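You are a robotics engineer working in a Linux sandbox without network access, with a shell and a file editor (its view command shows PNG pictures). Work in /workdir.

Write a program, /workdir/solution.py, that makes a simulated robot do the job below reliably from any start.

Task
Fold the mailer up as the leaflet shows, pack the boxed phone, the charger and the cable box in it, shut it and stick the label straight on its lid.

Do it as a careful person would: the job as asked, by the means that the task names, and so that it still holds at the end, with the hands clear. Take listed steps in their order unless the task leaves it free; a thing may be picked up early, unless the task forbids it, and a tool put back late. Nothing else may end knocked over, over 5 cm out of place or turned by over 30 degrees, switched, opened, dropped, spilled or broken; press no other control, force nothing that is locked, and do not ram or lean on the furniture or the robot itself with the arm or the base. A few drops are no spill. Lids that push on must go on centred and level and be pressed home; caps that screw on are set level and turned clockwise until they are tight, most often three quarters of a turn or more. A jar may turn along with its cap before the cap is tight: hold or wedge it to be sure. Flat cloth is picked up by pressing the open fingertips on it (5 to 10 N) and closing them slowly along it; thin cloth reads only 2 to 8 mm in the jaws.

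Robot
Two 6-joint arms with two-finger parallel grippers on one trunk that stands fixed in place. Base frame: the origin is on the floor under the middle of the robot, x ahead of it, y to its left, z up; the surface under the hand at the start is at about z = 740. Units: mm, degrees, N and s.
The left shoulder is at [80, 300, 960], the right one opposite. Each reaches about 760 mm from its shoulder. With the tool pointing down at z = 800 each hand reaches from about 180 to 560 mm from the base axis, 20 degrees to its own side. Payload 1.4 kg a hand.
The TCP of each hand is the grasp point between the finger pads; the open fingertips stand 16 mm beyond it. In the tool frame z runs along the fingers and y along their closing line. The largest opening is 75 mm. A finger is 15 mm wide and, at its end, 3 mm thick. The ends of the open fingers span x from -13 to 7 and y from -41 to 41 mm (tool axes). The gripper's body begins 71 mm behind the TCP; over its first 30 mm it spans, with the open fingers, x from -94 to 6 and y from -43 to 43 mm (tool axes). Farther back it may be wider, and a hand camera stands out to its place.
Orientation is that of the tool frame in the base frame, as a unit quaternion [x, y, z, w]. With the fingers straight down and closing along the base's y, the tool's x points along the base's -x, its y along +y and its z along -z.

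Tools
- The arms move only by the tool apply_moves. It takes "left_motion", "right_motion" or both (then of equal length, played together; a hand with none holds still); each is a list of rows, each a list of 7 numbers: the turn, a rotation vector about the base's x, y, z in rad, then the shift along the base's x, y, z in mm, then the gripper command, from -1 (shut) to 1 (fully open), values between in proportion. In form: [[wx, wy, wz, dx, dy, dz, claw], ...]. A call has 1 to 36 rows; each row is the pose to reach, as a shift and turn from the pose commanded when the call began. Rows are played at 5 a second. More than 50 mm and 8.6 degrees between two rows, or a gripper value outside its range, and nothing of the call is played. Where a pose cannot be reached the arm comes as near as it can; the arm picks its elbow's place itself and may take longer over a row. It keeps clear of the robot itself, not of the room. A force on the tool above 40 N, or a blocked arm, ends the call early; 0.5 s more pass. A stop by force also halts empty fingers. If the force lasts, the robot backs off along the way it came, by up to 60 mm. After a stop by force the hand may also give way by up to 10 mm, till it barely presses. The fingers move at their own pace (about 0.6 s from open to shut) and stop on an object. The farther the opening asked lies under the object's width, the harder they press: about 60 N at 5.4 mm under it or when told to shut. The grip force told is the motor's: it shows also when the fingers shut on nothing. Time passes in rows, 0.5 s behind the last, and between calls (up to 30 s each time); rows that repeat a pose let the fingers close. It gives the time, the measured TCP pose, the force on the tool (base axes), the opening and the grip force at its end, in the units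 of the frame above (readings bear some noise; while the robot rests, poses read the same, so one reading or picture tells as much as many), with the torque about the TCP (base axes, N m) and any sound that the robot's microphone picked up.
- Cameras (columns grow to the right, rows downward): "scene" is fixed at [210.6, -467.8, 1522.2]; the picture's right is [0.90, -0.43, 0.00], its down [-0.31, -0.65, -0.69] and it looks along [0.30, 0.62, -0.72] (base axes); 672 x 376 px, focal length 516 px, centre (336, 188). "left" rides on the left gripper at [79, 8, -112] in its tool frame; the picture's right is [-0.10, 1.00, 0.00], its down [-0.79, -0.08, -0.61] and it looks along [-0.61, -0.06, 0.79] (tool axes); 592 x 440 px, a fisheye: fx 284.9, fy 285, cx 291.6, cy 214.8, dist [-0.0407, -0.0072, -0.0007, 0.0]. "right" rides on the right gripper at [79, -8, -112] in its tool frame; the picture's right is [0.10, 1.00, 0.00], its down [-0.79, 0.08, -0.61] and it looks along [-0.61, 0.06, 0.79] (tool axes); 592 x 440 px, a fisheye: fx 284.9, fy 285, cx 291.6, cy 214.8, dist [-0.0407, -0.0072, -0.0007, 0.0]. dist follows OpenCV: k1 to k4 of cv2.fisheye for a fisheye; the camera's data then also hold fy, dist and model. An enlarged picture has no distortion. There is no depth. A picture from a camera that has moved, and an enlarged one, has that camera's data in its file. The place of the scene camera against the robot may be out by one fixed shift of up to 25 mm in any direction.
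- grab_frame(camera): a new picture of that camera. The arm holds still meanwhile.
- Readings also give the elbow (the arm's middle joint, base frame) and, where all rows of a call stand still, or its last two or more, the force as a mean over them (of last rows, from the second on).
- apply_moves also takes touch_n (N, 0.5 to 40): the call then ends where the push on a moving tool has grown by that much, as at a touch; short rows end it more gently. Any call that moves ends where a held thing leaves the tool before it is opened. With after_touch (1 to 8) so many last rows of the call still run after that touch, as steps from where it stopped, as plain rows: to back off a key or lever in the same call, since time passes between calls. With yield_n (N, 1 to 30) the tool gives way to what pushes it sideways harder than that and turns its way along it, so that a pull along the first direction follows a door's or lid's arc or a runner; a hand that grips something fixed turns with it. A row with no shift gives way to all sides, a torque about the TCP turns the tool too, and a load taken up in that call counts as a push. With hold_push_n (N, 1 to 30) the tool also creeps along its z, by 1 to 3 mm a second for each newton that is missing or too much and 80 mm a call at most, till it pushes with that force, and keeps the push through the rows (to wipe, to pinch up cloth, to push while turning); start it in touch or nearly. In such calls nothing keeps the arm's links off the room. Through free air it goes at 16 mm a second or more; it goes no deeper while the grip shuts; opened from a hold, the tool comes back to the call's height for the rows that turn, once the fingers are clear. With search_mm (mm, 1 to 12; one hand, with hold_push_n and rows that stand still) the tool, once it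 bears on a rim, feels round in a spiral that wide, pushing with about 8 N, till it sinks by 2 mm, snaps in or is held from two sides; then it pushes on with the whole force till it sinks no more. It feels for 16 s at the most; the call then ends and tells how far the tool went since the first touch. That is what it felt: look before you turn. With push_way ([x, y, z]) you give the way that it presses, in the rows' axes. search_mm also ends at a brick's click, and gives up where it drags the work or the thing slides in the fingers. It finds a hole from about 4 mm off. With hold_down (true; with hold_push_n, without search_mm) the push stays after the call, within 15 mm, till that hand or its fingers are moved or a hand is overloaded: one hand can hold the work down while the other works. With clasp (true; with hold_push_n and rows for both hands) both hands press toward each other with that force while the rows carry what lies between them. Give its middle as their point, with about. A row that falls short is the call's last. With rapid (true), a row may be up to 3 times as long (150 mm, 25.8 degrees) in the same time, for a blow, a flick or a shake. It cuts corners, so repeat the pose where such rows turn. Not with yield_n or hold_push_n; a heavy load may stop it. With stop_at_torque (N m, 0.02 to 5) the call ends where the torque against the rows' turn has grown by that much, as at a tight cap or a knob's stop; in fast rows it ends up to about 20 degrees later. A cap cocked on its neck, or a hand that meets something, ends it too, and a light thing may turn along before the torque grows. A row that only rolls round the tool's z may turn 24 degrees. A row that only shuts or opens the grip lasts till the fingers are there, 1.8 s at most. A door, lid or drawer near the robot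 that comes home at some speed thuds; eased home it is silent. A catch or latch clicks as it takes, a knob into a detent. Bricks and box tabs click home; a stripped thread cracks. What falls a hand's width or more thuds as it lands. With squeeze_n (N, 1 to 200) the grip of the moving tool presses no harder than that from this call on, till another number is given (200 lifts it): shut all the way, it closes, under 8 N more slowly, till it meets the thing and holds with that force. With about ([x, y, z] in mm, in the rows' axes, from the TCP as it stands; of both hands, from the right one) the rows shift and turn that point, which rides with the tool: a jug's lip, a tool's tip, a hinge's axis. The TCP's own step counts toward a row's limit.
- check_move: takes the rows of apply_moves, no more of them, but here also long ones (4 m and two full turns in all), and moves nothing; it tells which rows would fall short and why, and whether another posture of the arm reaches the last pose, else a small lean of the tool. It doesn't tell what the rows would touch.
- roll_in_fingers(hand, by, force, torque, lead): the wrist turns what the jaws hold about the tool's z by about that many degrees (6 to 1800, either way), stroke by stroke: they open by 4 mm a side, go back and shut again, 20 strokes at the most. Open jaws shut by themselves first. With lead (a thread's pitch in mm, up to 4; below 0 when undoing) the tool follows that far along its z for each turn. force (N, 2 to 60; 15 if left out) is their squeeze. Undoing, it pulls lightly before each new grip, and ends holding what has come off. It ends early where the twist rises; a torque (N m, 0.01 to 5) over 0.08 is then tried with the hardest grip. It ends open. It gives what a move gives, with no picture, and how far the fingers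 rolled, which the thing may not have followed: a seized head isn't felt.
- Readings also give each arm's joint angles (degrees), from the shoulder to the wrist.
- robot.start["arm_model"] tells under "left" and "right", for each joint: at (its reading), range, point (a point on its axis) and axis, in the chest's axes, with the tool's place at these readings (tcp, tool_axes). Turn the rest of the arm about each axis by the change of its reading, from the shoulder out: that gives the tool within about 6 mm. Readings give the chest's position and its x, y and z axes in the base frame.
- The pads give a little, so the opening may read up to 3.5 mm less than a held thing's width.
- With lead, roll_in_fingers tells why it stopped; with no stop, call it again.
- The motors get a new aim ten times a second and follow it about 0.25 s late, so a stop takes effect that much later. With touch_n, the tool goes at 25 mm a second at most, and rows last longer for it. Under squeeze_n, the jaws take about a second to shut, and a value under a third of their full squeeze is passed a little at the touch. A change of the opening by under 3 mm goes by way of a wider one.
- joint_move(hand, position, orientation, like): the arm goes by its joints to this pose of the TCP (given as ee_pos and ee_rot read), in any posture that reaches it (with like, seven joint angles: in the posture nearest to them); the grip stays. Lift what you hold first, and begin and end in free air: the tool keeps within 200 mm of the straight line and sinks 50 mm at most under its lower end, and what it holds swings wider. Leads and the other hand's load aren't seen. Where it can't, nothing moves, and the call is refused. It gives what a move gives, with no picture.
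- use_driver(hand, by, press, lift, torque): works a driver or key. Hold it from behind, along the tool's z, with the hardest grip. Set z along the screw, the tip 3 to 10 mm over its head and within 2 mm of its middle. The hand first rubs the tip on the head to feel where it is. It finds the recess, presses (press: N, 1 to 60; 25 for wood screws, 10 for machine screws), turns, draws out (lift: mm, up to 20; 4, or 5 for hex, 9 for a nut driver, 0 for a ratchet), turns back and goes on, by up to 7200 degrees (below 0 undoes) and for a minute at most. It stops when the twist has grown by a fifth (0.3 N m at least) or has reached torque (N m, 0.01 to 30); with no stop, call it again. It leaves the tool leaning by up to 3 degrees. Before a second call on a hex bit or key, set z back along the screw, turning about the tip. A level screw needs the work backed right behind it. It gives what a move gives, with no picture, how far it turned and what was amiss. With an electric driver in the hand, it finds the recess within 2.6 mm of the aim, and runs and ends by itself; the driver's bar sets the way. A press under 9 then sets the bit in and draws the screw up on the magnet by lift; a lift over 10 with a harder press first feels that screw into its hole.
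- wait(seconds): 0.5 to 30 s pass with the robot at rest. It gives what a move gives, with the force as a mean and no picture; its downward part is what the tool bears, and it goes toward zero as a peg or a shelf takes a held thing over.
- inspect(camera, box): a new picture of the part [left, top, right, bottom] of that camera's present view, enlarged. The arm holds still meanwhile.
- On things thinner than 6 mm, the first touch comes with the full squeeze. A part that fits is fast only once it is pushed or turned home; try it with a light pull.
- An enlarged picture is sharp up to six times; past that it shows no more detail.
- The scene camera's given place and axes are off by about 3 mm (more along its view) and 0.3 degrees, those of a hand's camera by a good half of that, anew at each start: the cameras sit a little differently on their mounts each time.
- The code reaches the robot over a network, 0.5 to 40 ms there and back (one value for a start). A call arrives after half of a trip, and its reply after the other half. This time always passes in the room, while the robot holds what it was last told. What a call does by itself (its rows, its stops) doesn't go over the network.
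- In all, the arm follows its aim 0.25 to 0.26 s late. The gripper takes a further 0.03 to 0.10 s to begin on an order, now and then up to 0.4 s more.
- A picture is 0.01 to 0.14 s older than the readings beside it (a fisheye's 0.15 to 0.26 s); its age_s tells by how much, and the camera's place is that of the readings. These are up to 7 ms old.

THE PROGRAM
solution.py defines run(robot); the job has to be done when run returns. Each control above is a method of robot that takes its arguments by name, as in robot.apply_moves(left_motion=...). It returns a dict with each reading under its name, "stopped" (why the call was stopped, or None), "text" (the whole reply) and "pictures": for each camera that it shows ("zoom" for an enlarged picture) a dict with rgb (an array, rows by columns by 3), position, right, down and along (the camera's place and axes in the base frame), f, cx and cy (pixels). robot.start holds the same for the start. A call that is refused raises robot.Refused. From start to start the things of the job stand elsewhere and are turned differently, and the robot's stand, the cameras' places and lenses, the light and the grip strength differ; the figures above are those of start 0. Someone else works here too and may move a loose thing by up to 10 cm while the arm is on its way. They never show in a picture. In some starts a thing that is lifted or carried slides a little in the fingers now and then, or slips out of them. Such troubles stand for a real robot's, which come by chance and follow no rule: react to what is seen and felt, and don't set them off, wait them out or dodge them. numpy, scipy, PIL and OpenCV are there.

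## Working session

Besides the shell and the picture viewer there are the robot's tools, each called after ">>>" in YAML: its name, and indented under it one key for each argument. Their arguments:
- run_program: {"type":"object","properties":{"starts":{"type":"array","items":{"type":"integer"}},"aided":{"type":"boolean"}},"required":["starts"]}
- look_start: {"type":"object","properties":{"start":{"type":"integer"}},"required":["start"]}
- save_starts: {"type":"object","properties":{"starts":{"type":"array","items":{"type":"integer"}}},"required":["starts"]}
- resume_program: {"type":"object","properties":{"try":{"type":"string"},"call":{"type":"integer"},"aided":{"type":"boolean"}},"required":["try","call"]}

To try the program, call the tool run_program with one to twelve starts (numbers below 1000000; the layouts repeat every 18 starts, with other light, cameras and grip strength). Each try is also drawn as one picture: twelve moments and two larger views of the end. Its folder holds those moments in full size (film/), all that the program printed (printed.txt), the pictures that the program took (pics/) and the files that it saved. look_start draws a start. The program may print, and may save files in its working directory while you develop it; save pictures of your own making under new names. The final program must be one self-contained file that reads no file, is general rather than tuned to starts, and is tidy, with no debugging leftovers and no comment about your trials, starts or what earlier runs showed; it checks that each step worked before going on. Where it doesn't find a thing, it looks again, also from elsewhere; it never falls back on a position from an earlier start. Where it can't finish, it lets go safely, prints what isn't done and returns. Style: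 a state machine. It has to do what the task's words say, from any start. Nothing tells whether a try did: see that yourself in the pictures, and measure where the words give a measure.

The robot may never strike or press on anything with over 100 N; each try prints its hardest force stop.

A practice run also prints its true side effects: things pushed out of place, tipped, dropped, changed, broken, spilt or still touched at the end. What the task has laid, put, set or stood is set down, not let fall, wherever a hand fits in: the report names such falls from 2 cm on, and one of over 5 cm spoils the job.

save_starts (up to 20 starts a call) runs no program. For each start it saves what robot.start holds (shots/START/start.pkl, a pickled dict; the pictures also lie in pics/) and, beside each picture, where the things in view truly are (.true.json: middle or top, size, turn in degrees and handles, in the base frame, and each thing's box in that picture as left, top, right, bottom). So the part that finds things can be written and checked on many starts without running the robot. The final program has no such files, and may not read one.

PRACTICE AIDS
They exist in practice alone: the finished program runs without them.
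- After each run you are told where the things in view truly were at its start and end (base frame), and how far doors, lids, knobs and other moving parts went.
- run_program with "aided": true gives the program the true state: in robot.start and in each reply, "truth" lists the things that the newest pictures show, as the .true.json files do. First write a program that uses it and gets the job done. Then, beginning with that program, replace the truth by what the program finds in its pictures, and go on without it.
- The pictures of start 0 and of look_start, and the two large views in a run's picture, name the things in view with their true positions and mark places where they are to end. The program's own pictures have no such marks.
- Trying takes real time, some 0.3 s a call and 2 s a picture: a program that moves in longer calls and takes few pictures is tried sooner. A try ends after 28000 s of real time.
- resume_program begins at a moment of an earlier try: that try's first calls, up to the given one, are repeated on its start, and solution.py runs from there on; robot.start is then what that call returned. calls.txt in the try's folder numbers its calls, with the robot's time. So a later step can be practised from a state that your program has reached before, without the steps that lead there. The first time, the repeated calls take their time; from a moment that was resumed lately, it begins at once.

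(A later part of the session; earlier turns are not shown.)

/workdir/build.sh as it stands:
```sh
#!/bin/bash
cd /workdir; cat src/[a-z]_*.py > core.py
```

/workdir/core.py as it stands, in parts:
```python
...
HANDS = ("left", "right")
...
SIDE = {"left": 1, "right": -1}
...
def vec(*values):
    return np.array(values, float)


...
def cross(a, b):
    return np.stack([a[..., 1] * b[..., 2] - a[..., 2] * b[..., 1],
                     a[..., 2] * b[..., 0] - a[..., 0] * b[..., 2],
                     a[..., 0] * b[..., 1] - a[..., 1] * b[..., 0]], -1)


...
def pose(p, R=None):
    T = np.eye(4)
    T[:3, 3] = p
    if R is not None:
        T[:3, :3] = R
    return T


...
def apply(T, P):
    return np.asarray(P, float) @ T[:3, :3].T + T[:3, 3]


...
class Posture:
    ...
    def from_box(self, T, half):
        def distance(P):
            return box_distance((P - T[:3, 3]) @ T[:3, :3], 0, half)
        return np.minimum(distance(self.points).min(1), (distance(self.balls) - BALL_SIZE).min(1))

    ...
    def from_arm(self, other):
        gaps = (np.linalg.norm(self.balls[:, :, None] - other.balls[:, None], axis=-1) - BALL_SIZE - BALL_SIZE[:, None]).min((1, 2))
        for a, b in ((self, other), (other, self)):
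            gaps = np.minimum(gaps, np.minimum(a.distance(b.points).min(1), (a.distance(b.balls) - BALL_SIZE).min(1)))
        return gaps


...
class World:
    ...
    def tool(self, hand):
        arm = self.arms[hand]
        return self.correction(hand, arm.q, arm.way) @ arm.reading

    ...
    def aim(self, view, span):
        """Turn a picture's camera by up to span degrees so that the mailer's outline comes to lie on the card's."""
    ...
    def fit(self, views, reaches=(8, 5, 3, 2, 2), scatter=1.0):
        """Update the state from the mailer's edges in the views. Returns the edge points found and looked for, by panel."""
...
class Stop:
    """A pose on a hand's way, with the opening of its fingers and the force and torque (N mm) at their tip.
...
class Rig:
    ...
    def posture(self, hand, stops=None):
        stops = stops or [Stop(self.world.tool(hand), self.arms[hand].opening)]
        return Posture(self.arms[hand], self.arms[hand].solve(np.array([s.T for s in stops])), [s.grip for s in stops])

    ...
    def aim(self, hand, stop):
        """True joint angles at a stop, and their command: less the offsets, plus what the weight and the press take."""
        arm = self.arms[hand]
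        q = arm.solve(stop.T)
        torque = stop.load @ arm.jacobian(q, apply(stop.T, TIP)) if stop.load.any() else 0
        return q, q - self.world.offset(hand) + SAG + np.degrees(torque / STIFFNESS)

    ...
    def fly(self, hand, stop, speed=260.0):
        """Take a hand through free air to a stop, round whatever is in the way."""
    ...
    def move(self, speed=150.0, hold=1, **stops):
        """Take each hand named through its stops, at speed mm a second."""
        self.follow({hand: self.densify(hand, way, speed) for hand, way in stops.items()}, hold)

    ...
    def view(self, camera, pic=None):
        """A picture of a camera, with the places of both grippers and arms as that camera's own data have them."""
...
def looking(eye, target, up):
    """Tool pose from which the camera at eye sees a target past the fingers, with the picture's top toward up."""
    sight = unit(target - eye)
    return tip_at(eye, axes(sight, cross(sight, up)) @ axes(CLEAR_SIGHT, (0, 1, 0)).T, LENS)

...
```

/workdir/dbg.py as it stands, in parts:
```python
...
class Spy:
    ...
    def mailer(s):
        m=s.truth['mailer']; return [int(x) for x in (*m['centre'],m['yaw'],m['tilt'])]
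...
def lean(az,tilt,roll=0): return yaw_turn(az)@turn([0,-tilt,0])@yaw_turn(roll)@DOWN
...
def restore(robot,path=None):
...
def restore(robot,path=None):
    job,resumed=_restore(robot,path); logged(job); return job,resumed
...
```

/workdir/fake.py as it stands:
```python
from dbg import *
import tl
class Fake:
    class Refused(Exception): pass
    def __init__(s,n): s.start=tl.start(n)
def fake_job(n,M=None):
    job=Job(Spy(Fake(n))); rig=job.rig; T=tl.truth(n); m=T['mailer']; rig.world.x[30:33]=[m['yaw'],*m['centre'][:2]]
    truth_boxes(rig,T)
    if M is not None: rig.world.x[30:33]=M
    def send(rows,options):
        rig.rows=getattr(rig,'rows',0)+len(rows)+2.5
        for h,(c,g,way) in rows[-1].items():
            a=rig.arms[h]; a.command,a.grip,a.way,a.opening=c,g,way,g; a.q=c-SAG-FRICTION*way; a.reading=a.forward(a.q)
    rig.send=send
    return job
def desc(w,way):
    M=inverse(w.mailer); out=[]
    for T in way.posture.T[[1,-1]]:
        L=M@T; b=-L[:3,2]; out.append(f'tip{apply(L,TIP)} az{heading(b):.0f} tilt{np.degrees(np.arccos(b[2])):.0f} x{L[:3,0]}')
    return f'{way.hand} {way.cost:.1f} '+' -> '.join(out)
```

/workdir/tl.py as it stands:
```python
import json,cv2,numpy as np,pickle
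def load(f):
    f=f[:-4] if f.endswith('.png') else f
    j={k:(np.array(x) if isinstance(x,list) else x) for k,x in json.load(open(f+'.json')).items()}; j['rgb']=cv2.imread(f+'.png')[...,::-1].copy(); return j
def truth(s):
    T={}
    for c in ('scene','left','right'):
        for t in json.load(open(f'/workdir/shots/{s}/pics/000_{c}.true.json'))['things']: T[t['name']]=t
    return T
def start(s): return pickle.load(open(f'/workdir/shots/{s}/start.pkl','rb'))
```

View /workdir/tmp.png

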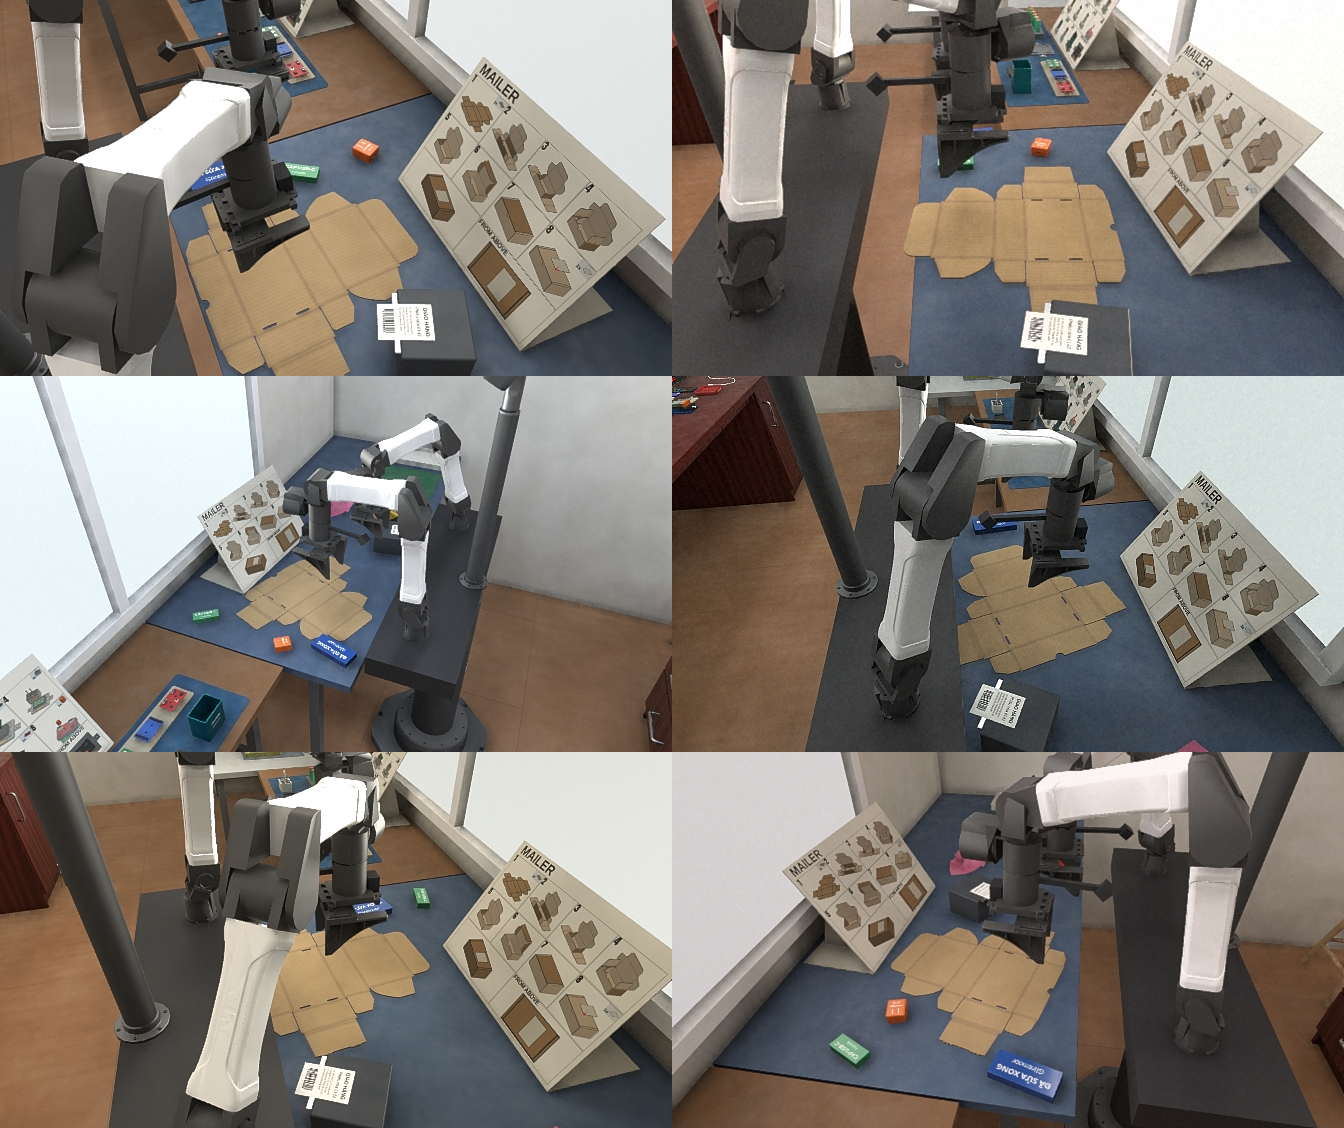

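```bash
cd /workdir && cat > solution.py <<'EOF'
import sys; sys.path.insert(0,'/workdir')
from dbg import *
SURVEY=[((230,170,1120),(400,90,740),(-1,0,0)),((290,280,1100),(520,300,740),(-1,0,0)),((250,290,1080),(300,300,740),(-1,0.3,0))]
def run(robot):
    job,resumed=restore(robot); rig=job.rig; w=rig.world; robot=rig.robot
    rec=[]; truths=[]
    def shot(c,pic=None):
        pic=pic or robot.grab_frame(camera=c)['pictures'][c]
        rec.append((c,pic,{h:(a.q.copy(),a.way.copy(),a.reading.copy(),a.opening) for h,a in rig.arms.items()},dict(robot.fresh)))
        return rig.view(c,pic)
    for c in ('left','right','scene'): shot(c,robot.start['pictures'][c])
    vs=[]
    for k,(eye,target,up) in enumerate(SURVEY):
        st={h:Stop(looking(*[vec(*p)*(1,SIDE[h],1) for p in (eye,target,up)]),0) for h in HANDS}
        if k==0:
            for h in sorted(HANDS,key=lambda h:-SIDE[h]*w.tool(h)[1,3]): rig.fly(h,st[h])
        else: rig.move(220,**{h:[st[h]] for h in HANDS})
        now=[shot(c) for c in HANDS]
        if k==0: vs+=now
        if k==2: vs.append(shot('scene'))
    m=robot.truth['mailer']; w.x[30:33]=[m['yaw'],*m['centre'][:2]]
    for v in vs: w.aim(v,8 if v.camera!='scene' else 2)
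    v=vs[2]; w.x[27:30]=cross(np.radians(v.rest[:3]),w.mailer[:3,3]-v.raw['position']); v.rest[:]=0
    f,s=w.fit(vs,(12,8,5,3,2,2))
    c=np.clip(apply(w.mailer,(0,30,0))*[1,1,0]+[10,0,0],(300,-40,0),(440,60,0))
    for tilt,roll,p in ((25,50,(0,120,870)),(20,-40,(-40,110,860)),(30,0,(20,90,845))):
        rig.move(200,**{h:[Stop(pose(c+vec(*p)*[1,SIDE[h],1],lean(-35*SIDE[h],tilt,roll*SIDE[h])),0)] for h in HANDS})
        vs=[shot(c) for c in HANDS]
        for v in vs: w.aim(v,3)
        f,s=w.fit(vs)
    print('cal',f.sum(),s.sum(),w.x[30:34],robot.mailer())
    pickle.dump(({k:v for k,v in robot.start.items() if k!='truth'},rec,robot.truth),open('rec.pkl','wb'))
EOF
./build.sh; python - <<'EOF'
import sys; sys.path.insert(0,'/workdir')
from fake import *
import runpy,dbg
for n in (0,9,14):
    job=fake_job(n); rig=job.rig; w=rig.world
    S=runpy.run_path('solution.py')['SURVEY']
    for k,(eye,target,up) in enumerate(S):
        st={h:Stop(looking(*[vec(*p)*(1,SIDE[h],1) for p in (eye,target,up)]),0) for h in HANDS}
        if k==0:
            for h in sorted(HANDS,key=lambda h:-SIDE[h]*w.tool(h)[1,3]): rig.fly(h,st[h])
        else: rig.move(220,**{h:[st[h]] for h in HANDS})
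        print(w.tool('left')[:3,3],rig.posture('left').from_arm(rig.posture('right')))
    c=np.clip(apply(w.mailer,(0,30,0))*[1,1,0]+[10,0,0],(300,-40,0),(440,60,0))
    for tilt,roll,p in ((25,50,(0,120,870)),(20,-40,(-40,110,860)),(30,0,(20,90,845))):
        rig.move(200,**{h:[Stop(pose(c+vec(*p)*[1,SIDE[h],1],lean(-35*SIDE[h],tilt,roll*SIDE[h])),0)] for h in HANDS})
        print(w.tool('left')[:3,3],rig.posture('left').from_arm(rig.posture('right')),[{n:int(rig.posture(h).from_box(*b)[0]) for n,b in rig.boxes.items() if rig.posture(h).from_box(*b)<50} for h in HANDS])
EOF
```

```text
[ 319.2  148.5 1018.1] [233.9]
[ 394.2  284.9 1011.1] [463.]
[306.9 282.1 955.5] [398.9]
[358. 180. 870.] [182.8] [{}, {}]
[318. 170. 860.] [40.1] [{}, {}]
[378. 150. 845.] [49.1] [{}, {}]
[ 319.2  148.5 1018.1] [233.8]
[ 394.2  284.9 1011.1] [463.]
[306.9 282.1 955.5] [398.9]
[440. 180. 870.] [182.8] [{}, {}]
[400. 170. 860.] [41.1] [{}, {}]
[460. 150. 845.] [49.1] [{}, {}]
[ 319.   148.6 1018.1] [234.]
[ 394.1  284.9 1011.1] [463.]
[306.8 282.1 955.6] [398.9]
[354.7  86.1 870. ] [182.9] [{}, {}]
[314.7  76.2 860. ] [36.9] [{}, {}]
[374.7  56.2 845. ] [49.2] [{}, {}]
```

>>> run_program:
  starts: [0,1,3,5,7,9,11,12,13,14,16,17]
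  aided: true

```text
start 0: the program ran to its end; ended at 16 s after 20 calls; force stops 0; side effects: none; picture: runs/082_start0/film.png
truly, at the start (base frame, mm): mailer middle [318.0, 59.0, 741.0], turned -88.0 degrees; boxed phone middle [319.0, 342.0, 750.0], turned -90.0 degrees; mailer inside top [322.0, 60.0, 743.0], turned -88.0 degrees; charger middle [631.0, 272.0, 753.0], turned 29.0 degrees; cable box middle [474.0, 275.0, 749.0], turned -125.0 degrees; label middle [472.0, -153.0, 815.0], turned -117.0 degrees; mailer right front ear middle [236.0, -61.0, 741.0], turned to -0.0 degrees (shut 90.0, open 0.0); mailer front wall middle [231.0, 57.0, 741.0], turned to 0.0 degrees (shut 90.0, open 0.0); mailer left inner wall middle [313.0, 250.0, 741.0], turned to 0.0 degrees (shut 90.0, open 0.0); mailer right outer wall middle [322.0, -67.0, 741.0], turned to -0.0 degrees (shut 90.0, open 0.0); mailer left wall top middle [313.0, 218.0, 741.0], turned to 0.0 degrees (shut 90.0, open 0.0); mailer right wall top middle [323.0, -99.0, 741.0], turned to 0.0 degrees (shut 90.0, open 0.0); mailer left back ear middle [400.0, 180.0, 741.0], turned to 0.0 degrees (shut 90.0, open 0.0); mailer left outer wall middle [314.0, 185.0, 741.0], turned to -0.0 degrees (shut 90.0, open 0.0); mailer right inner wall middle [324.0, -132.0, 741.0], turned to 0.0 degrees (shut 90.0, open 0.0); mailer right back ear middle [407.0, -56.0, 741.0], turned to 0.0 degrees (shut 90.0, open 0.0)
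truly, at the end (base frame, mm): mailer middle [318.0, 59.0, 741.0], turned -88.0 degrees; boxed phone middle [319.0, 342.0, 750.0], turned -90.0 degrees; mailer inside top [322.0, 60.0, 743.0], turned -88.0 degrees; charger middle [631.0, 272.0, 753.0], turned 29.0 degrees; cable box middle [474.0, 275.0, 749.0], turned -125.0 degrees; label middle [472.0, -153.0, 815.0], turned -117.0 degrees; mailer right back ear middle [407.0, -56.0, 741.0], turned to 0.0 degrees (shut 90.0, open 0.0); mailer left back ear middle [400.0, 180.0, 741.0], turned to 0.0 degrees (shut 90.0, open 0.0); mailer right outer wall middle [322.0, -67.0, 741.0], turned to -0.0 degrees (shut 90.0, open 0.0); mailer left outer wall middle [314.0, 185.0, 741.0], turned to -0.0 degrees (shut 90.0, open 0.0); mailer right wall top middle [323.0, -99.0, 741.0], turned to 0.0 degrees (shut 90.0, open 0.0); mailer back wall middle [405.0, 62.0, 741.0], turned to -0.0 degrees (shut 90.0, open 0.0); mailer left wall top middle [313.0, 218.0, 741.0], turned to 0.0 degrees (shut 90.0, open 0.0); mailer right inner wall middle [324.0, -132.0, 741.0], turned to 0.0 degrees (shut 90.0, open 0.0); mailer left lid wing middle [488.0, 171.0, 741.0], turned to 0.0 degrees (shut 90.0, open 0.0); mailer right lid wing middle [495.0, -42.0, 741.0], turned to 0.0 degrees (shut 90.0, open 0.0)
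truly, parts that move: mailer right front ear turns from 90 (shut) to 0 (open) degrees: -0 at the start, -0 to -0 on the way, -0 at the end; mailer front wall turns from 90 (shut) to 0 (open) degrees: 0 at the start, 0 to 0 on the way, 0 at the end; mailer left inner wall turns from 90 (shut) to 0 (open) degrees: 0 at the start, 0 to 0 on the way, 0 at the end; mailer right outer wall turns from 90 (shut) to 0 (open) degrees: -0 at the start, -0 to -0 on the way, -0 at the end; mailer left wall top turns from 90 (shut) to 0 (open) degrees: 0 at the start, 0 to 0 on the way, 0 at the end; mailer right wall top turns from 90 (shut) to 0 (open) degrees: 0 at the start, 0 to 0 on the way, 0 at the end; mailer left back ear turns from 90 (shut) to 0 (open) degrees: 0 at the start, 0 to 0 on the way, 0 at the end; mailer left outer wall turns from 90 (shut) to 0 (open) degrees: -0 at the start, -0 to -0 on the way, -0 at the end
cal 592 596 [-88.  324.7  61.1 739.5] [318, 59, 741, -88, 0]

start 1: the program ran to its end; ended at 16 s after 20 calls; force stops 0; side effects: none; picture: runs/082_start1/film.png
truly, at the start (base frame, mm): mailer middle [510.0, -60.0, 741.0], turned 84.0 degrees; boxed phone middle [361.0, 300.0, 750.0], turned -83.0 degrees; mailer inside top [506.0, -60.0, 743.0], turned 84.0 degrees; charger middle [532.0, 231.0, 753.0], turned -24.0 degrees; cable box middle [327.0, 186.0, 749.0], turned 89.0 degrees; label middle [448.0, -365.0, 815.0], turned -105.0 degrees; mailer left lid wing middle [326.0, -147.0, 741.0], turned to 0.0 degrees (shut 90.0, open 0.0); mailer right lid wing middle [350.0, 65.0, 741.0], turned to 0.0 degrees (shut 90.0, open 0.0); mailer lid middle [339.0, -41.0, 741.0], turned to -0.0 degrees (shut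 90.0, open 0.0); mailer left back ear middle [411.0, -168.0, 741.0], turned to 0.0 degrees (shut 90.0, open 0.0); mailer tuck flap middle [257.0, -32.0, 741.0], turned to -0.0 degrees (shut 90.0, open 0.0); mailer back wall middle [423.0, -50.0, 741.0], turned to -0.0 degrees (shut 90.0, open 0.0); mailer right back ear middle [438.0, 67.0, 741.0], turned to 0.0 degrees (shut 90.0, open 0.0); mailer left outer wall middle [496.0, -185.0, 741.0], turned to -0.0 degrees (shut 90.0, open 0.0); mailer left wall top middle [492.0, -218.0, 741.0], turned to 0.0 degrees (shut 90.0, open 0.0); mailer left inner wall middle [488.0, -250.0, 741.0], turned to 0.0 degrees (shut 90.0, open 0.0)
truly, at the end (base frame, mm): mailer middle [510.0, -60.0, 741.0], turned 84.0 degrees; boxed phone middle [361.0, 300.0, 750.0], turned -83.0 degrees; mailer inside top [506.0, -60.0, 743.0], turned 84.0 degrees; charger middle [532.0, 231.0, 753.0], turned -24.0 degrees; cable box middle [327.0, 186.0, 749.0], turned 89.0 degrees; label middle [448.0, -365.0, 815.0], turned -105.0 degrees; mailer right back ear middle [438.0, 67.0, 741.0], turned to 0.0 degrees (shut 90.0, open 0.0); mailer right outer wall middle [524.0, 65.0, 741.0], turned to -0.0 degrees (shut 90.0, open 0.0); mailer left back ear middle [411.0, -168.0, 741.0], turned to 0.0 degrees (shut 90.0, open 0.0); mailer left outer wall middle [496.0, -185.0, 741.0], turned to -0.0 degrees (shut 90.0, open 0.0); mailer right wall top middle [528.0, 98.0, 741.0], turned to 0.0 degrees (shut 90.0, open 0.0); mailer back wall middle [423.0, -50.0, 741.0], turned to -0.0 degrees (shut 90.0, open 0.0); mailer left wall top middle [492.0, -218.0, 741.0], turned to 0.0 degrees (shut 90.0, open 0.0); mailer right inner wall middle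 [531.0, 130.0, 741.0], turned to 0.0 degrees (shut 90.0, open 0.0); mailer right lid wing middle [350.0, 65.0, 741.0], turned to 0.0 degrees (shut 90.0, open 0.0); mailer left inner wall middle [488.0, -250.0, 741.0], turned to 0.0 degrees (shut 90.0, open 0.0)
truly, parts that move: mailer left lid wing turns from 90 (shut) to 0 (open) degrees: 0 at the start, 0 to 0 on the way, 0 at the end; mailer right lid wing turns from 90 (shut) to 0 (open) degrees: 0 at the start, 0 to 0 on the way, 0 at the end; mailer lid turns from 90 (shut) to 0 (open) degrees: -0 at the start, -0 to -0 on the way, -0 at the end; mailer left back ear turns from 90 (shut) to 0 (open) degrees: 0 at the start, 0 to 0 on the way, 0 at the end; mailer tuck flap turns from 90 (shut) to 0 (open) degrees: -0 at the start, -0 to -0 on the way, -0 at the end; mailer back wall turns from 90 (shut) to 0 (open) degrees: -0 at the start, -0 to -0 on the way, -0 at the end; mailer right back ear turns from 90 (shut) to 0 (open) degrees: 0 at the start, 0 to 0 on the way, 0 at the end; mailer left outer wall turns from 90 (shut) to 0 (open) degrees: -0 at the start, -0 to -0 on the way, -0 at the end
cal 604 635 [ 82.5 511.6 -67.6 739. ] [510, -60, 741, 84, 0]

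start 3: the program ran to its end; ended at 16 s after 20 calls; force stops 0; side effects: none; picture: runs/082_start3/film.png
truly, at the start (base frame, mm): mailer middle [318.0, 62.0, 741.0], turned -132.0 degrees; boxed phone middle [343.0, 277.0, 750.0], turned -75.0 degrees; mailer inside top [321.0, 60.0, 743.0], turned -132.0 degrees; charger middle [567.0, 153.0, 753.0], turned 17.0 degrees; cable box middle [552.0, 239.0, 749.0], turned 54.0 degrees; label middle [305.0, -404.0, 815.0], turned -71.0 degrees; mailer right back ear middle [302.0, -83.0, 741.0], turned to 0.0 degrees (shut 90.0, open 0.0); mailer right lid wing middle [374.0, -133.0, 741.0], turned to 0.0 degrees (shut 90.0, open 0.0); mailer right outer wall middle [233.0, -31.0, 741.0], turned to -0.0 degrees (shut 90.0, open 0.0); mailer right wall top middle [211.0, -55.0, 741.0], turned to 0.0 degrees (shut 90.0, open 0.0); mailer back wall middle [383.0, 4.0, 741.0], turned to -0.0 degrees (shut 90.0, open 0.0); mailer right inner wall middle [189.0, -79.0, 741.0], turned to 0.0 degrees (shut 90.0, open 0.0); mailer lid middle [446.0, -54.0, 741.0], turned to -0.0 degrees (shut 90.0, open 0.0); mailer left front ear middle [334.0, 208.0, 741.0], turned to -0.0 degrees (shut 90.0, open 0.0); mailer tuck flap middle [506.0, -109.0, 741.0], turned to -0.0 degrees (shut 90.0, open 0.0); mailer right front ear middle [175.0, 33.0, 741.0], turned to -0.0 degrees (shut 90.0, open 0.0)
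truly, at the end (base frame, mm): mailer middle [318.0, 62.0, 741.0], turned -132.0 degrees; boxed phone middle [343.0, 277.0, 750.0], turned -75.0 degrees; mailer inside top [321.0, 60.0, 743.0], turned -132.0 degrees; charger middle [567.0, 153.0, 753.0], turned 17.0 degrees; cable box middle [552.0, 239.0, 749.0], turned 54.0 degrees; label middle [305.0, -404.0, 815.0], turned -71.0 degrees; mailer left outer wall middle [403.0, 156.0, 741.0], turned to -0.0 degrees (shut 90.0, open 0.0); mailer back wall middle [383.0, 4.0, 741.0], turned to -0.0 degrees (shut 90.0, open 0.0); mailer left wall top middle [425.0, 180.0, 741.0], turned to 0.0 degrees (shut 90.0, open 0.0); mailer lid middle [446.0, -54.0, 741.0], turned to -0.0 degrees (shut 90.0, open 0.0); mailer left front ear middle [334.0, 208.0, 741.0], turned to -0.0 degrees (shut 90.0, open 0.0); mailer right back ear middle [302.0, -83.0, 741.0], turned to 0.0 degrees (shut 90.0, open 0.0); mailer right lid wing middle [374.0, -133.0, 741.0], turned to 0.0 degrees (shut 90.0, open 0.0); mailer left back ear middle [461.0, 92.0, 741.0], turned to 0.0 degrees (shut 90.0, open 0.0); mailer left inner wall middle [447.0, 204.0, 741.0], turned to 0.0 degrees (shut 90.0, open 0.0); mailer front wall middle [254.0, 121.0, 741.0], turned to 0.0 degrees (shut 90.0, open 0.0)
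truly, parts that move: mailer right back ear turns from 90 (shut) to 0 (open) degrees: 0 at the start, 0 to 0 on the way, 0 at the end; mailer right lid wing turns from 90 (shut) to 0 (open) degrees: 0 at the start, 0 to 0 on the way, 0 at the end; mailer right outer wall turns from 90 (shut) to 0 (open) degrees: -0 at the start, -0 to -0 on the way, -0 at the end; mailer right wall top turns from 90 (shut) to 0 (open) degrees: 0 at the start, 0 to 0 on the way, 0 at the end; mailer back wall turns from 90 (shut) to 0 (open) degrees: -0 at the start, -0 to -0 on the way, -0 at the end; mailer right inner wall turns from 90 (shut) to 0 (open) degrees: 0 at the start, 0 to 0 on the way, 0 at the end; mailer lid turns from 90 (shut) to 0 (open) degrees: -0 at the start, -0 to -0 on the way, -0 at the end; mailer left front ear turns from 90 (shut) to 0 (open) degrees: -0 at the start, -0 to -0 on the way, -0 at the end
cal 547 565 [-132.6  316.2   61.5  739.8] [318, 62, 741, -132, 0]

start 5: the program ran to its end; ended at 16 s after 20 calls; force stops 0; side effects: none; picture: runs/082_start5/film.png
truly, at the start (base frame, mm): mailer middle [356.0, -121.0, 741.0], turned -56.0 degrees; boxed phone middle [360.0, 223.0, 750.0], turned -17.0 degrees; mailer inside top [359.0, -119.0, 743.0], turned -56.0 degrees; charger middle [453.0, 218.0, 753.0], turned -36.0 degrees; cable box middle [599.0, 233.0, 749.0], turned 107.0 degrees; label middle [353.0, -408.0, 815.0], turned -115.0 degrees; mailer front wall middle [284.0, -169.0, 741.0], turned to 0.0 degrees (shut 90.0, open 0.0); mailer left front ear middle [219.0, -69.0, 741.0], turned to -0.0 degrees (shut 90.0, open 0.0); mailer left outer wall middle [286.0, -16.0, 741.0], turned to -0.0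 degrees (shut 90.0, open 0.0); mailer back wall middle [429.0, -73.0, 741.0], turned to -0.0 degrees (shut 90.0, open 0.0); mailer right front ear middle [350.0, -267.0, 741.0], turned to -0.0 degrees (shut 90.0, open 0.0); mailer right outer wall middle [426.0, -226.0, 741.0], turned to -0.0 degrees (shut 90.0, open 0.0); mailer left wall top middle [268.0, 12.0, 741.0], turned to 0.0 degrees (shut 90.0, open 0.0); mailer left back ear middle [362.0, 25.0, 741.0], turned to 0.0 degrees (shut 90.0, open 0.0); mailer right wall top middle [444.0, -253.0, 741.0], turned to 0.0 degrees (shut 90.0, open 0.0); mailer left inner wall middle [250.0, 39.0, 741.0], turned to 0.0 degrees (shut 90.0, open 0.0)
truly, at the end (base frame, mm): mailer middle [356.0, -121.0, 741.0], turned -56.0 degrees; boxed phone middle [360.0, 223.0, 750.0], turned -17.0 degrees; mailer inside top [359.0, -119.0, 743.0], turned -56.0 degrees; charger middle [453.0, 218.0, 753.0], turned -36.0 degrees; cable box middle [599.0, 233.0, 749.0], turned 107.0 degrees; label middle [353.0, -408.0, 815.0], turned -115.0 degrees; mailer left lid wing middle [442.0, 64.0, 741.0], turned to 0.0 degrees (shut 90.0, open 0.0); mailer back wall middle [429.0, -73.0, 741.0], turned to -0.0 degrees (shut 90.0, open 0.0); mailer left back ear middle [362.0, 25.0, 741.0], turned to 0.0 degrees (shut 90.0, open 0.0); mailer right back ear middle [493.0, -172.0, 741.0], turned to 0.0 degrees (shut 90.0, open 0.0); mailer right outer wall middle [426.0, -226.0, 741.0], turned to -0.0 degrees (shut 90.0, open 0.0); mailer lid middle [500.0, -26.0, 741.0], turned to -0.0 degrees (shut 90.0, open 0.0); mailer right wall top middle [444.0, -253.0, 741.0], turned to 0.0 degrees (shut 90.0, open 0.0); mailer front wall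 middle [284.0, -169.0, 741.0], turned to 0.0 degrees (shut 90.0, open 0.0); mailer left outer wall middle [286.0, -16.0, 741.0], turned to -0.0 degrees (shut 90.0, open 0.0); mailer left wall top middle [268.0, 12.0, 741.0], turned to 0.0 degrees (shut 90.0, open 0.0)
truly, parts that move: mailer front wall turns from 90 (shut) to 0 (open) degrees: 0 at the start, 0 to 0 on the way, 0 at the end; mailer left front ear turns from 90 (shut) to 0 (open) degrees: -0 at the start, -0 to -0 on the way, -0 at the end; mailer left outer wall turns from 90 (shut) to 0 (open) degrees: -0 at the start, -0 to -0 on the way, -0 at the end; mailer back wall turns from 90 (shut) to 0 (open) degrees: -0 at the start, -0 to -0 on the way, -0 at the end; mailer right front ear turns from 90 (shut) to 0 (open) degrees: -0 at the start, -0 to -0 on the way, -0 at the end; mailer right outer wall turns from 90 (shut) to 0 (open) degrees: -0 at the start, -0 to -0 on the way, -0 at the end; mailer left wall top turns from 90 (shut) to 0 (open) degrees: 0 at the start, 0 to 0 on the way, 0 at the end; mailer left back ear turns from 90 (shut) to 0 (open) degrees: 0 at the start, 0 to 0 on the way, 0 at the end
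cal 566 586 [ -57.1  360.2 -121.8  738.9] [356, -121, 741, -56, 0]

start 7: the program ran to its end; ended at 15 s after 20 calls; force stops 0; side effects: none; picture: runs/082_start7/film.png
truly, at the start (base frame, mm): mailer middle [420.0, 78.0, 741.0], turned -104.0 degrees; boxed phone middle [340.0, 339.0, 750.0], turned -106.0 degrees; mailer inside top [424.0, 77.0, 743.0], turned -104.0 degrees; charger middle [632.0, 227.0, 753.0], turned 16.0 degrees; cable box middle [687.0, 337.0, 749.0], turned -115.0 degrees; label middle [510.0, -187.0, 815.0], turned -118.0 degrees; mailer right front ear middle [308.0, -15.0, 741.0], turned to -0.0 degrees (shut 90.0, open 0.0); mailer left front ear middle [367.0, 214.0, 741.0], turned to -0.0 degrees (shut 90.0, open 0.0); mailer right wall top middle [381.0, -76.0, 741.0], turned to 0.0 degrees (shut 90.0, open 0.0); mailer right outer wall middle [389.0, -44.0, 741.0], turned to -0.0 degrees (shut 90.0, open 0.0); mailer right inner wall middle [373.0, -107.0, 741.0], turned to 0.0 degrees (shut 90.0, open 0.0); mailer front wall middle [336.0, 100.0, 741.0], turned to 0.0 degrees (shut 90.0, open 0.0); mailer left outer wall middle [452.0, 200.0, 741.0], turned to -0.0 degrees (shut 90.0, open 0.0); mailer left wall top middle [460.0, 232.0, 741.0], turned to 0.0 degrees (shut 90.0, open 0.0); mailer left inner wall middle [468.0, 263.0, 741.0], turned to 0.0 degrees (shut 90.0, open 0.0); mailer right back ear middle [474.0, -58.0, 741.0], turned to 0.0 degrees (shut 90.0, open 0.0)
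truly, at the end (base frame, mm): mailer middle [420.0, 78.0, 741.0], turned -104.0 degrees; boxed phone middle [340.0, 339.0, 750.0], turned -106.0 degrees; mailer inside top [424.0, 77.0, 743.0], turned -104.0 degrees; charger middle [632.0, 227.0, 753.0], turned 16.0 degrees; cable box middle [687.0, 337.0, 749.0], turned -115.0 degrees; label middle [510.0, -187.0, 815.0], turned -118.0 degrees; mailer right back ear middle [474.0, -58.0, 741.0], turned to 0.0 degrees (shut 90.0, open 0.0); mailer left outer wall middle [452.0, 200.0, 741.0], turned to -0.0 degrees (shut 90.0, open 0.0); mailer left back ear middle [533.0, 171.0, 741.0], turned to 0.0 degrees (shut 90.0, open 0.0); mailer left wall top middle [460.0, 232.0, 741.0], turned to 0.0 degrees (shut 90.0, open 0.0); mailer right outer wall middle [389.0, -44.0, 741.0], turned to -0.0 degrees (shut 90.0, open 0.0); mailer back wall middle [505.0, 56.0, 741.0], turned to -0.0 degrees (shut 90.0, open 0.0); mailer right wall top middle [381.0, -76.0, 741.0], turned to 0.0 degrees (shut 90.0, open 0.0); mailer right lid wing middle [562.0, -68.0, 741.0], turned to 0.0 degrees (shut 90.0, open 0.0); mailer left inner wall middle [468.0, 263.0, 741.0], turned to 0.0 degrees (shut 90.0, open 0.0); mailer left front ear middle [367.0, 214.0, 741.0], turned to -0.0 degrees (shut 90.0, open 0.0)
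truly, parts that move: mailer right front ear turns from 90 (shut) to 0 (open) degrees: -0 at the start, -0 to -0 on the way, -0 at the end; mailer left front ear turns from 90 (shut) to 0 (open) degrees: -0 at the start, -0 to -0 on the way, -0 at the end; mailer right wall top turns from 90 (shut) to 0 (open) degrees: 0 at the start, 0 to 0 on the way, 0 at the end; mailer right outer wall turns from 90 (shut) to 0 (open) degrees: -0 at the start, -0 to -0 on the way, -0 at the end; mailer right inner wall turns from 90 (shut) to 0 (open) degrees: 0 at the start, 0 to 0 on the way, 0 at the end; mailer front wall turns from 90 (shut) to 0 (open) degrees: 0 at the start, 0 to 0 on the way, 0 at the end; mailer left outer wall turns from 90 (shut) to 0 (open) degrees: -0 at the start, -0 to -0 on the way, -0 at the end; mailer left wall top turns from 90 (shut) to 0 (open) degrees: 0 at the start, 0 to 0 on the way, 0 at the end
cal 630 637 [-104.7  417.2   74.3  739.3] [420, 78, 741, -104, 0]

start 9: the program ran to its end; ended at 16 s after 20 calls; force stops 0; side effects: none; picture: runs/082_start9/film.png
truly, at the start (base frame, mm): mailer middle [514.0, 127.0, 741.0], turned 69.0 degrees; boxed phone middle [287.0, 347.0, 750.0], turned -106.0 degrees; mailer inside top [510.0, 129.0, 743.0], turned 69.0 degrees; charger middle [438.0, 386.0, 753.0], turned -54.0 degrees; cable box middle [720.0, 365.0, 749.0], turned 127.0 degrees; label middle [255.0, -258.0, 815.0], turned -81.0 degrees; mailer left lid wing middle [313.0, 91.0, 741.0], turned to 0.0 degrees (shut 90.0, open 0.0); mailer left back ear middle [391.0, 48.0, 741.0], turned to 0.0 degrees (shut 90.0, open 0.0); mailer left inner wall middle [444.0, -51.0, 741.0], turned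 to 0.0 degrees (shut 90.0, open 0.0); mailer left wall top middle [456.0, -21.0, 741.0], turned to 0.0 degrees (shut 90.0, open 0.0); label feeder middle [295.0, -251.0, 777.0], turned -81.0 degrees; mailer left outer wall middle [468.0, 10.0, 741.0], turned to -0.0 degrees (shut 90.0, open 0.0); mailer tuck flap middle [277.0, 220.0, 741.0], turned to -0.0 degrees (shut 90.0, open 0.0); mailer right lid wing middle [391.0, 290.0, 741.0], turned to 0.0 degrees (shut 90.0, open 0.0); mailer lid middle [353.0, 190.0, 741.0], turned to -0.0 degrees (shut 90.0, open 0.0); mailer back wall middle [432.0, 159.0, 741.0], turned to -0.0 degrees (shut 90.0, open 0.0)
truly, at the end (base frame, mm): mailer middle [514.0, 127.0, 741.0], turned 69.0 degrees; boxed phone middle [287.0, 347.0, 750.0], turned -106.0 degrees; mailer inside top [510.0, 129.0, 743.0], turned 69.0 degrees; charger middle [438.0, 386.0, 753.0], turned -54.0 degrees; cable box middle [720.0, 365.0, 749.0], turned 127.0 degrees; label middle [255.0, -258.0, 815.0], turned -81.0 degrees; mailer left wall top middle [456.0, -21.0, 741.0], turned to 0.0 degrees (shut 90.0, open 0.0); mailer left inner wall middle [444.0, -51.0, 741.0], turned to 0.0 degrees (shut 90.0, open 0.0); mailer back wall middle [432.0, 159.0, 741.0], turned to -0.0 degrees (shut 90.0, open 0.0); mailer left outer wall middle [468.0, 10.0, 741.0], turned to -0.0 degrees (shut 90.0, open 0.0); mailer left front ear middle [550.0, -14.0, 741.0], turned to -0.0 degrees (shut 90.0, open 0.0); mailer left back ear middle [391.0, 48.0, 741.0], turned to 0.0 degrees (shut 90.0, open 0.0); mailer lid middle [353.0, 190.0, 741.0], turned to -0.0 degrees (shut 90.0, open 0.0); mailer right back ear middle [477.0, 269.0, 741.0], turned to 0.0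 degrees (shut 90.0, open 0.0); mailer right outer wall middle [560.0, 245.0, 741.0], turned to -0.0 degrees (shut 90.0, open 0.0); mailer front wall middle [594.0, 96.0, 741.0], turned to 0.0 degrees (shut 90.0, open 0.0)
truly, parts that move: mailer left lid wing turns from 90 (shut) to 0 (open) degrees: 0 at the start, 0 to 0 on the way, 0 at the end; mailer left back ear turns from 90 (shut) to 0 (open) degrees: 0 at the start, 0 to 0 on the way, 0 at the end; mailer left inner wall turns from 90 (shut) to 0 (open) degrees: 0 at the start, 0 to 0 on the way, 0 at the end; mailer left wall top turns from 90 (shut) to 0 (open) degrees: 0 at the start, 0 to 0 on the way, 0 at the end; mailer left outer wall turns from 90 (shut) to 0 (open) degrees: -0 at the start, -0 to -0 on the way, -0 at the end; mailer tuck flap turns from 90 (shut) to 0 (open) degrees: -0 at the start, -0 to -0 on the way, -0 at the end; mailer right lid wing turns from 90 (shut) to 0 (open) degrees: 0 at the start, 0 to 0 on the way, 0 at the end; mailer lid turns from 90 (shut) to 0 (open) degrees: -0 at the start, -0 to -0 on the way, -0 at the end
cal 620 653 [ 68.9 514.2 131.6 739.4] [514, 127, 741, 69, 0]

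start 11: the program ran to its end; ended at 16 s after 20 calls; force stops 0; side effects: none; picture: runs/082_start11/film.png
truly, at the start (base frame, mm): mailer middle [536.0, 123.0, 741.0], turned 110.0 degrees; boxed phone middle [400.0, 369.0, 750.0], turned -60.0 degrees; mailer inside top [532.0, 122.0, 743.0], turned 110.0 degrees; charger middle [293.0, 243.0, 753.0], turned 167.0 degrees; cable box middle [574.0, 380.0, 749.0], turned -15.0 degrees; label middle [493.0, -227.0, 815.0], turned -73.0 degrees; mailer tuck flap middle [297.0, 38.0, 741.0], turned to -0.0 degrees (shut 90.0, open 0.0); mailer left lid wing middle [409.0, -36.0, 741.0], turned to 0.0 degrees (shut 90.0, open 0.0); mailer lid middle [374.0, 65.0, 741.0], turned to -0.0 degrees (shut 90.0, open 0.0); mailer right lid wing middle [337.0, 165.0, 741.0], turned to 0.0 degrees (shut 90.0, open 0.0); mailer right back ear middle [416.0, 206.0, 741.0], turned to 0.0 degrees (shut 90.0, open 0.0); mailer left back ear middle [495.0, -17.0, 741.0], turned to 0.0 degrees (shut 90.0, open 0.0); mailer back wall middle [454.0, 94.0, 741.0], turned to -0.0 degrees (shut 90.0, open 0.0); mailer right inner wall middle [472.0, 303.0, 741.0], turned to 0.0 degrees (shut 90.0, open 0.0); mailer right wall top middle [483.0, 273.0, 741.0], turned to 0.0 degrees (shut 90.0, open 0.0); mailer right outer wall middle [494.0, 242.0, 741.0], turned to -0.0 degrees (shut 90.0, open 0.0)
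truly, at the end (base frame, mm): mailer middle [536.0, 123.0, 741.0], turned 110.0 degrees; boxed phone middle [400.0, 369.0, 750.0], turned -60.0 degrees; mailer inside top [532.0, 122.0, 743.0], turned 110.0 degrees; charger middle [293.0, 243.0, 753.0], turned 167.0 degrees; cable box middle [574.0, 380.0, 749.0], turned -15.0 degrees; label middle [493.0, -227.0, 815.0], turned -73.0 degrees; mailer left back ear middle [495.0, -17.0, 741.0], turned to 0.0 degrees (shut 90.0, open 0.0); mailer left lid wing middle [409.0, -36.0, 741.0], turned to 0.0 degrees (shut 90.0, open 0.0); mailer back wall middle [454.0, 94.0, 741.0], turned to -0.0 degrees (shut 90.0, open 0.0); mailer right back ear middle [416.0, 206.0, 741.0], turned to 0.0 degrees (shut 90.0, open 0.0); mailer right outer wall middle [494.0, 242.0, 741.0], turned to -0.0 degrees (shut 90.0, open 0.0); mailer lid middle [374.0, 65.0, 741.0], turned to -0.0 degrees (shut 90.0, open 0.0); mailer right wall top middle [483.0, 273.0, 741.0], turned to 0.0 degrees (shut 90.0, open 0.0); mailer left outer wall middle [579.0, 4.0, 741.0], turned to -0.0 degrees (shut 90.0, open 0.0); mailer right lid wing middle [337.0, 165.0, 741.0], turned to 0.0 degrees (shut 90.0, open 0.0); mailer left wall top middle [590.0, -26.0, 741.0], turned to 0.0 degrees (shut 90.0, open 0.0)
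truly, parts that move: mailer tuck flap turns from 90 (shut) to 0 (open) degrees: -0 at the start, -0 to -0 on the way, -0 at the end; mailer left lid wing turns from 90 (shut) to 0 (open) degrees: 0 at the start, 0 to 0 on the way, 0 at the end; mailer lid turns from 90 (shut) to 0 (open) degrees: -0 at the start, -0 to -0 on the way, -0 at the end; mailer right lid wing turns from 90 (shut) to 0 (open) degrees: 0 at the start, 0 to 0 on the way, 0 at the end; mailer right back ear turns from 90 (shut) to 0 (open) degrees: 0 at the start, 0 to 0 on the way, 0 at the end; mailer left back ear turns from 90 (shut) to 0 (open) degrees: 0 at the start, 0 to 0 on the way, 0 at the end; mailer back wall turns from 90 (shut) to 0 (open) degrees: -0 at the start, -0 to -0 on the way, -0 at the end; mailer right inner wall turns from 90 (shut) to 0 (open) degrees: 0 at the start, 0 to 0 on the way, 0 at the end
cal 575 614 [109.9 535.2 124.  739.5] [536, 123, 741, 110, 0]

start 12: the program crashed; ended at 2 s after 1 calls; force stops 0; side effects: none; picture: runs/082_start12/film.png
truly, at the start (base frame, mm): mailer middle [263.0, 167.0, 741.0], turned -84.0 degrees; boxed phone middle [473.0, 369.0, 750.0], turned -78.0 degrees; mailer inside top [267.0, 167.0, 743.0], turned -84.0 degrees; charger middle [415.0, 500.0, 753.0], turned 158.0 degrees; cable box middle [643.0, 395.0, 749.0], turned 166.0 degrees; label middle [227.0, -164.0, 815.0], turned -118.0 degrees; mailer right outer wall middle [276.0, 42.0, 741.0], turned to -0.0 degrees (shut 90.0, open 0.0); mailer right wall top middle [279.0, 9.0, 741.0], turned to 0.0 degrees (shut 90.0, open 0.0); mailer right inner wall middle [282.0, -23.0, 741.0], turned to 0.0 degrees (shut 90.0, open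 0.0); mailer left back ear middle [337.0, 293.0, 741.0], turned to 0.0 degrees (shut 90.0, open 0.0); mailer right front ear middle [190.0, 41.0, 741.0], turned to -0.0 degrees (shut 90.0, open 0.0); mailer left inner wall middle [244.0, 357.0, 741.0], turned to 0.0 degrees (shut 90.0, open 0.0); mailer right back ear middle [360.0, 58.0, 741.0], turned to 0.0 degrees (shut 90.0, open 0.0); mailer left wall top middle [248.0, 325.0, 741.0], turned to 0.0 degrees (shut 90.0, open 0.0); mailer left outer wall middle [251.0, 292.0, 741.0], turned to -0.0 degrees (shut 90.0, open 0.0); mailer left lid wing middle [425.0, 290.0, 741.0], turned to 0.0 degrees (shut 90.0, open 0.0)
truly, at the end (base frame, mm): mailer middle [263.0, 167.0, 741.0], turned -84.0 degrees; boxed phone middle [473.0, 369.0, 750.0], turned -78.0 degrees; mailer inside top [267.0, 167.0, 743.0], turned -84.0 degrees; charger middle [415.0, 500.0, 753.0], turned 158.0 degrees; cable box middle [643.0, 395.0, 749.0], turned 166.0 degrees; label middle [227.0, -164.0, 815.0], turned -118.0 degrees; mailer right outer wall middle [276.0, 42.0, 741.0], turned to -0.0 degrees (shut 90.0, open 0.0); mailer right wall top middle [279.0, 9.0, 741.0], turned to 0.0 degrees (shut 90.0, open 0.0); mailer right inner wall middle [282.0, -23.0, 741.0], turned to 0.0 degrees (shut 90.0, open 0.0); mailer right front ear middle [190.0, 41.0, 741.0], turned to -0.0 degrees (shut 90.0, open 0.0); mailer right back ear middle [360.0, 58.0, 741.0], turned to 0.0 degrees (shut 90.0, open 0.0); mailer front wall middle [177.0, 158.0, 741.0], turned to 0.0 degrees (shut 90.0, open 0.0); mailer back wall middle [350.0, 176.0, 741.0], turned to -0.0 degrees (shut 90.0, open 0.0); mailer right lid wing middle [446.0, 78.0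, 741.0], turned to 0.0 degrees (shut 90.0, open 0.0); label feeder middle [263.0, -183.0, 777.0], turned -118.0 degrees; mailer lid middle [435.0, 184.0, 741.0], turned to -0.0 degrees (shut 90.0, open 0.0)
truly, parts that move: mailer right outer wall turns from 90 (shut) to 0 (open) degrees: -0 at the start, -0 to -0 on the way, -0 at the end; mailer right wall top turns from 90 (shut) to 0 (open) degrees: 0 at the start, 0 to 0 on the way, 0 at the end; mailer right inner wall turns from 90 (shut) to 0 (open) degrees: 0 at the start, 0 to 0 on the way, 0 at the end; mailer left back ear turns from 90 (shut) to 0 (open) degrees: 0 at the start, 0 to 0 on the way, 0 at the end; mailer right front ear turns from 90 (shut) to 0 (open) degrees: -0 at the start, -0 to -0 on the way, -0 at the end; mailer left inner wall turns from 90 (shut) to 0 (open) degrees: 0 at the start, 0 to 0 on the way, 0 at the end; mailer right back ear turns from 90 (shut) to 0 (open) degrees: 0 at the start, 0 to 0 on the way, 0 at the end; mailer left wall top turns from 90 (shut) to 0 (open) degrees: 0 at the start, 0 to 0 on the way, 0 at the end
TEXT 1 ['left hand out of reach, approached as far as the arm can: row 6 (row 6: the arm would meet the other arm; short by 40.0 mm and 3.0 degrees)']
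Traceback (most recent call last):
  File "solution.py", line 16, in run
    for h in sorted(HANDS,key=lambda h:-SIDE[h]*w.tool(h)[1,3]): rig.fly(h,st[h])
                                                                 ~~~~~~~^^^^^^^^^
  File "/workdir/core.py", line 970, in fly
    self.follow({hand: [Stop(T, stop.grip) for T in arm.forward(q)]})
    ~~~~~~~~~~~^^^^^^^^^^^^^^^^^^^^^^^^^^^^^^^^^^^^^^^^^^^^^^^^^^^^^^
  File "/workdir/core.py", line 1017, in follow
    self.play(plans, hold, **options)
    ~~~~~~~~~^^^^^^^^^^^^^^^^^^^^^^^^
  File "/workdir/core.py", line 1073, in play
    self.send(rows[first:first + 36], options)
    ~~~~~~~~~^^^^^^^^^^^^^^^^^^^^^^^^^^^^^^^^^
  File "/workdir/dbg.py", line 118, in send
    try: real(rows,options)
         ~~~~^^^^^^^^^^^^^^
  File "/workdir/core.py", line 1104, in send
    raise Trouble(f"the move was stopped: {reply['stopped'] or 'out of reach'}")
core.Trouble: the move was stopped: out of reach

start 13: the program ran to its end; ended at 17 s after 20 calls; force stops 0; side effects: none; picture: runs/082_start13/film.png
truly, at the start (base frame, mm): mailer middle [465.0, -72.0, 741.0], turned -123.0 degrees; boxed phone middle [519.0, 200.0, 750.0], turned 71.0 degrees; mailer inside top [468.0, -74.0, 743.0], turned -123.0 degrees; charger middle [650.0, 252.0, 753.0], turned 180.0 degrees; cable box middle [656.0, 158.0, 749.0], turned 38.0 degrees; label middle [449.0, -421.0, 815.0], turned -102.0 degrees; mailer right front ear middle [328.0, -124.0, 741.0], turned to -0.0 degrees (shut 90.0, open 0.0); mailer right outer wall middle [396.0, -177.0, 741.0], turned to -0.0 degrees (shut 90.0, open 0.0); mailer right wall top middle [378.0, -205.0, 741.0], turned to 0.0 degrees (shut 90.0, open 0.0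); mailer right inner wall middle [360.0, -232.0, 741.0], turned to 0.0 degrees (shut 90.0, open 0.0); mailer front wall middle [392.0, -24.0, 741.0], turned to 0.0 degrees (shut 90.0, open 0.0); mailer right back ear middle [472.0, -218.0, 741.0], turned to 0.0 degrees (shut 90.0, open 0.0); mailer back wall middle [538.0, -119.0, 741.0], turned to -0.0 degrees (shut 90.0, open 0.0); mailer left front ear middle [458.0, 74.0, 741.0], turned to -0.0 degrees (shut 90.0, open 0.0); mailer right lid wing middle [552.0, -256.0, 741.0], turned to 0.0 degrees (shut 90.0, open 0.0); mailer left outer wall middle [534.0, 34.0, 741.0], turned to -0.0 degrees (shut 90.0, open 0.0)
truly, at the end (base frame, mm): mailer middle [465.0, -72.0, 741.0], turned -123.0 degrees; boxed phone middle [519.0, 200.0, 750.0], turned 71.0 degrees; mailer inside top [468.0, -74.0, 743.0], turned -123.0 degrees; charger middle [650.0, 252.0, 753.0], turned 180.0 degrees; cable box middle [656.0, 158.0, 749.0], turned 38.0 degrees; label middle [449.0, -421.0, 815.0], turned -102.0 degrees; mailer left front ear middle [458.0, 74.0, 741.0], turned to -0.0 degrees (shut 90.0, open 0.0); mailer back wall middle [538.0, -119.0, 741.0], turned to -0.0 degrees (shut 90.0, open 0.0); mailer right outer wall middle [396.0, -177.0, 741.0], turned to -0.0 degrees (shut 90.0, open 0.0); mailer left outer wall middle [534.0, 34.0, 741.0], turned to -0.0 degrees (shut 90.0, open 0.0); mailer right back ear middle [472.0, -218.0, 741.0], turned to 0.0 degrees (shut 90.0, open 0.0); mailer left wall top middle [552.0, 61.0, 741.0], turned to 0.0 degrees (shut 90.0, open 0.0); mailer front wall middle [392.0, -24.0, 741.0], turned to 0.0 degrees (shut 90.0, open 0.0); mailer right wall top middle [378.0, -205.0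, 741.0], turned to 0.0 degrees (shut 90.0, open 0.0); mailer left inner wall middle [569.0, 88.0, 741.0], turned to 0.0 degrees (shut 90.0, open 0.0); mailer right front ear middle [328.0, -124.0, 741.0], turned to -0.0 degrees (shut 90.0, open 0.0)
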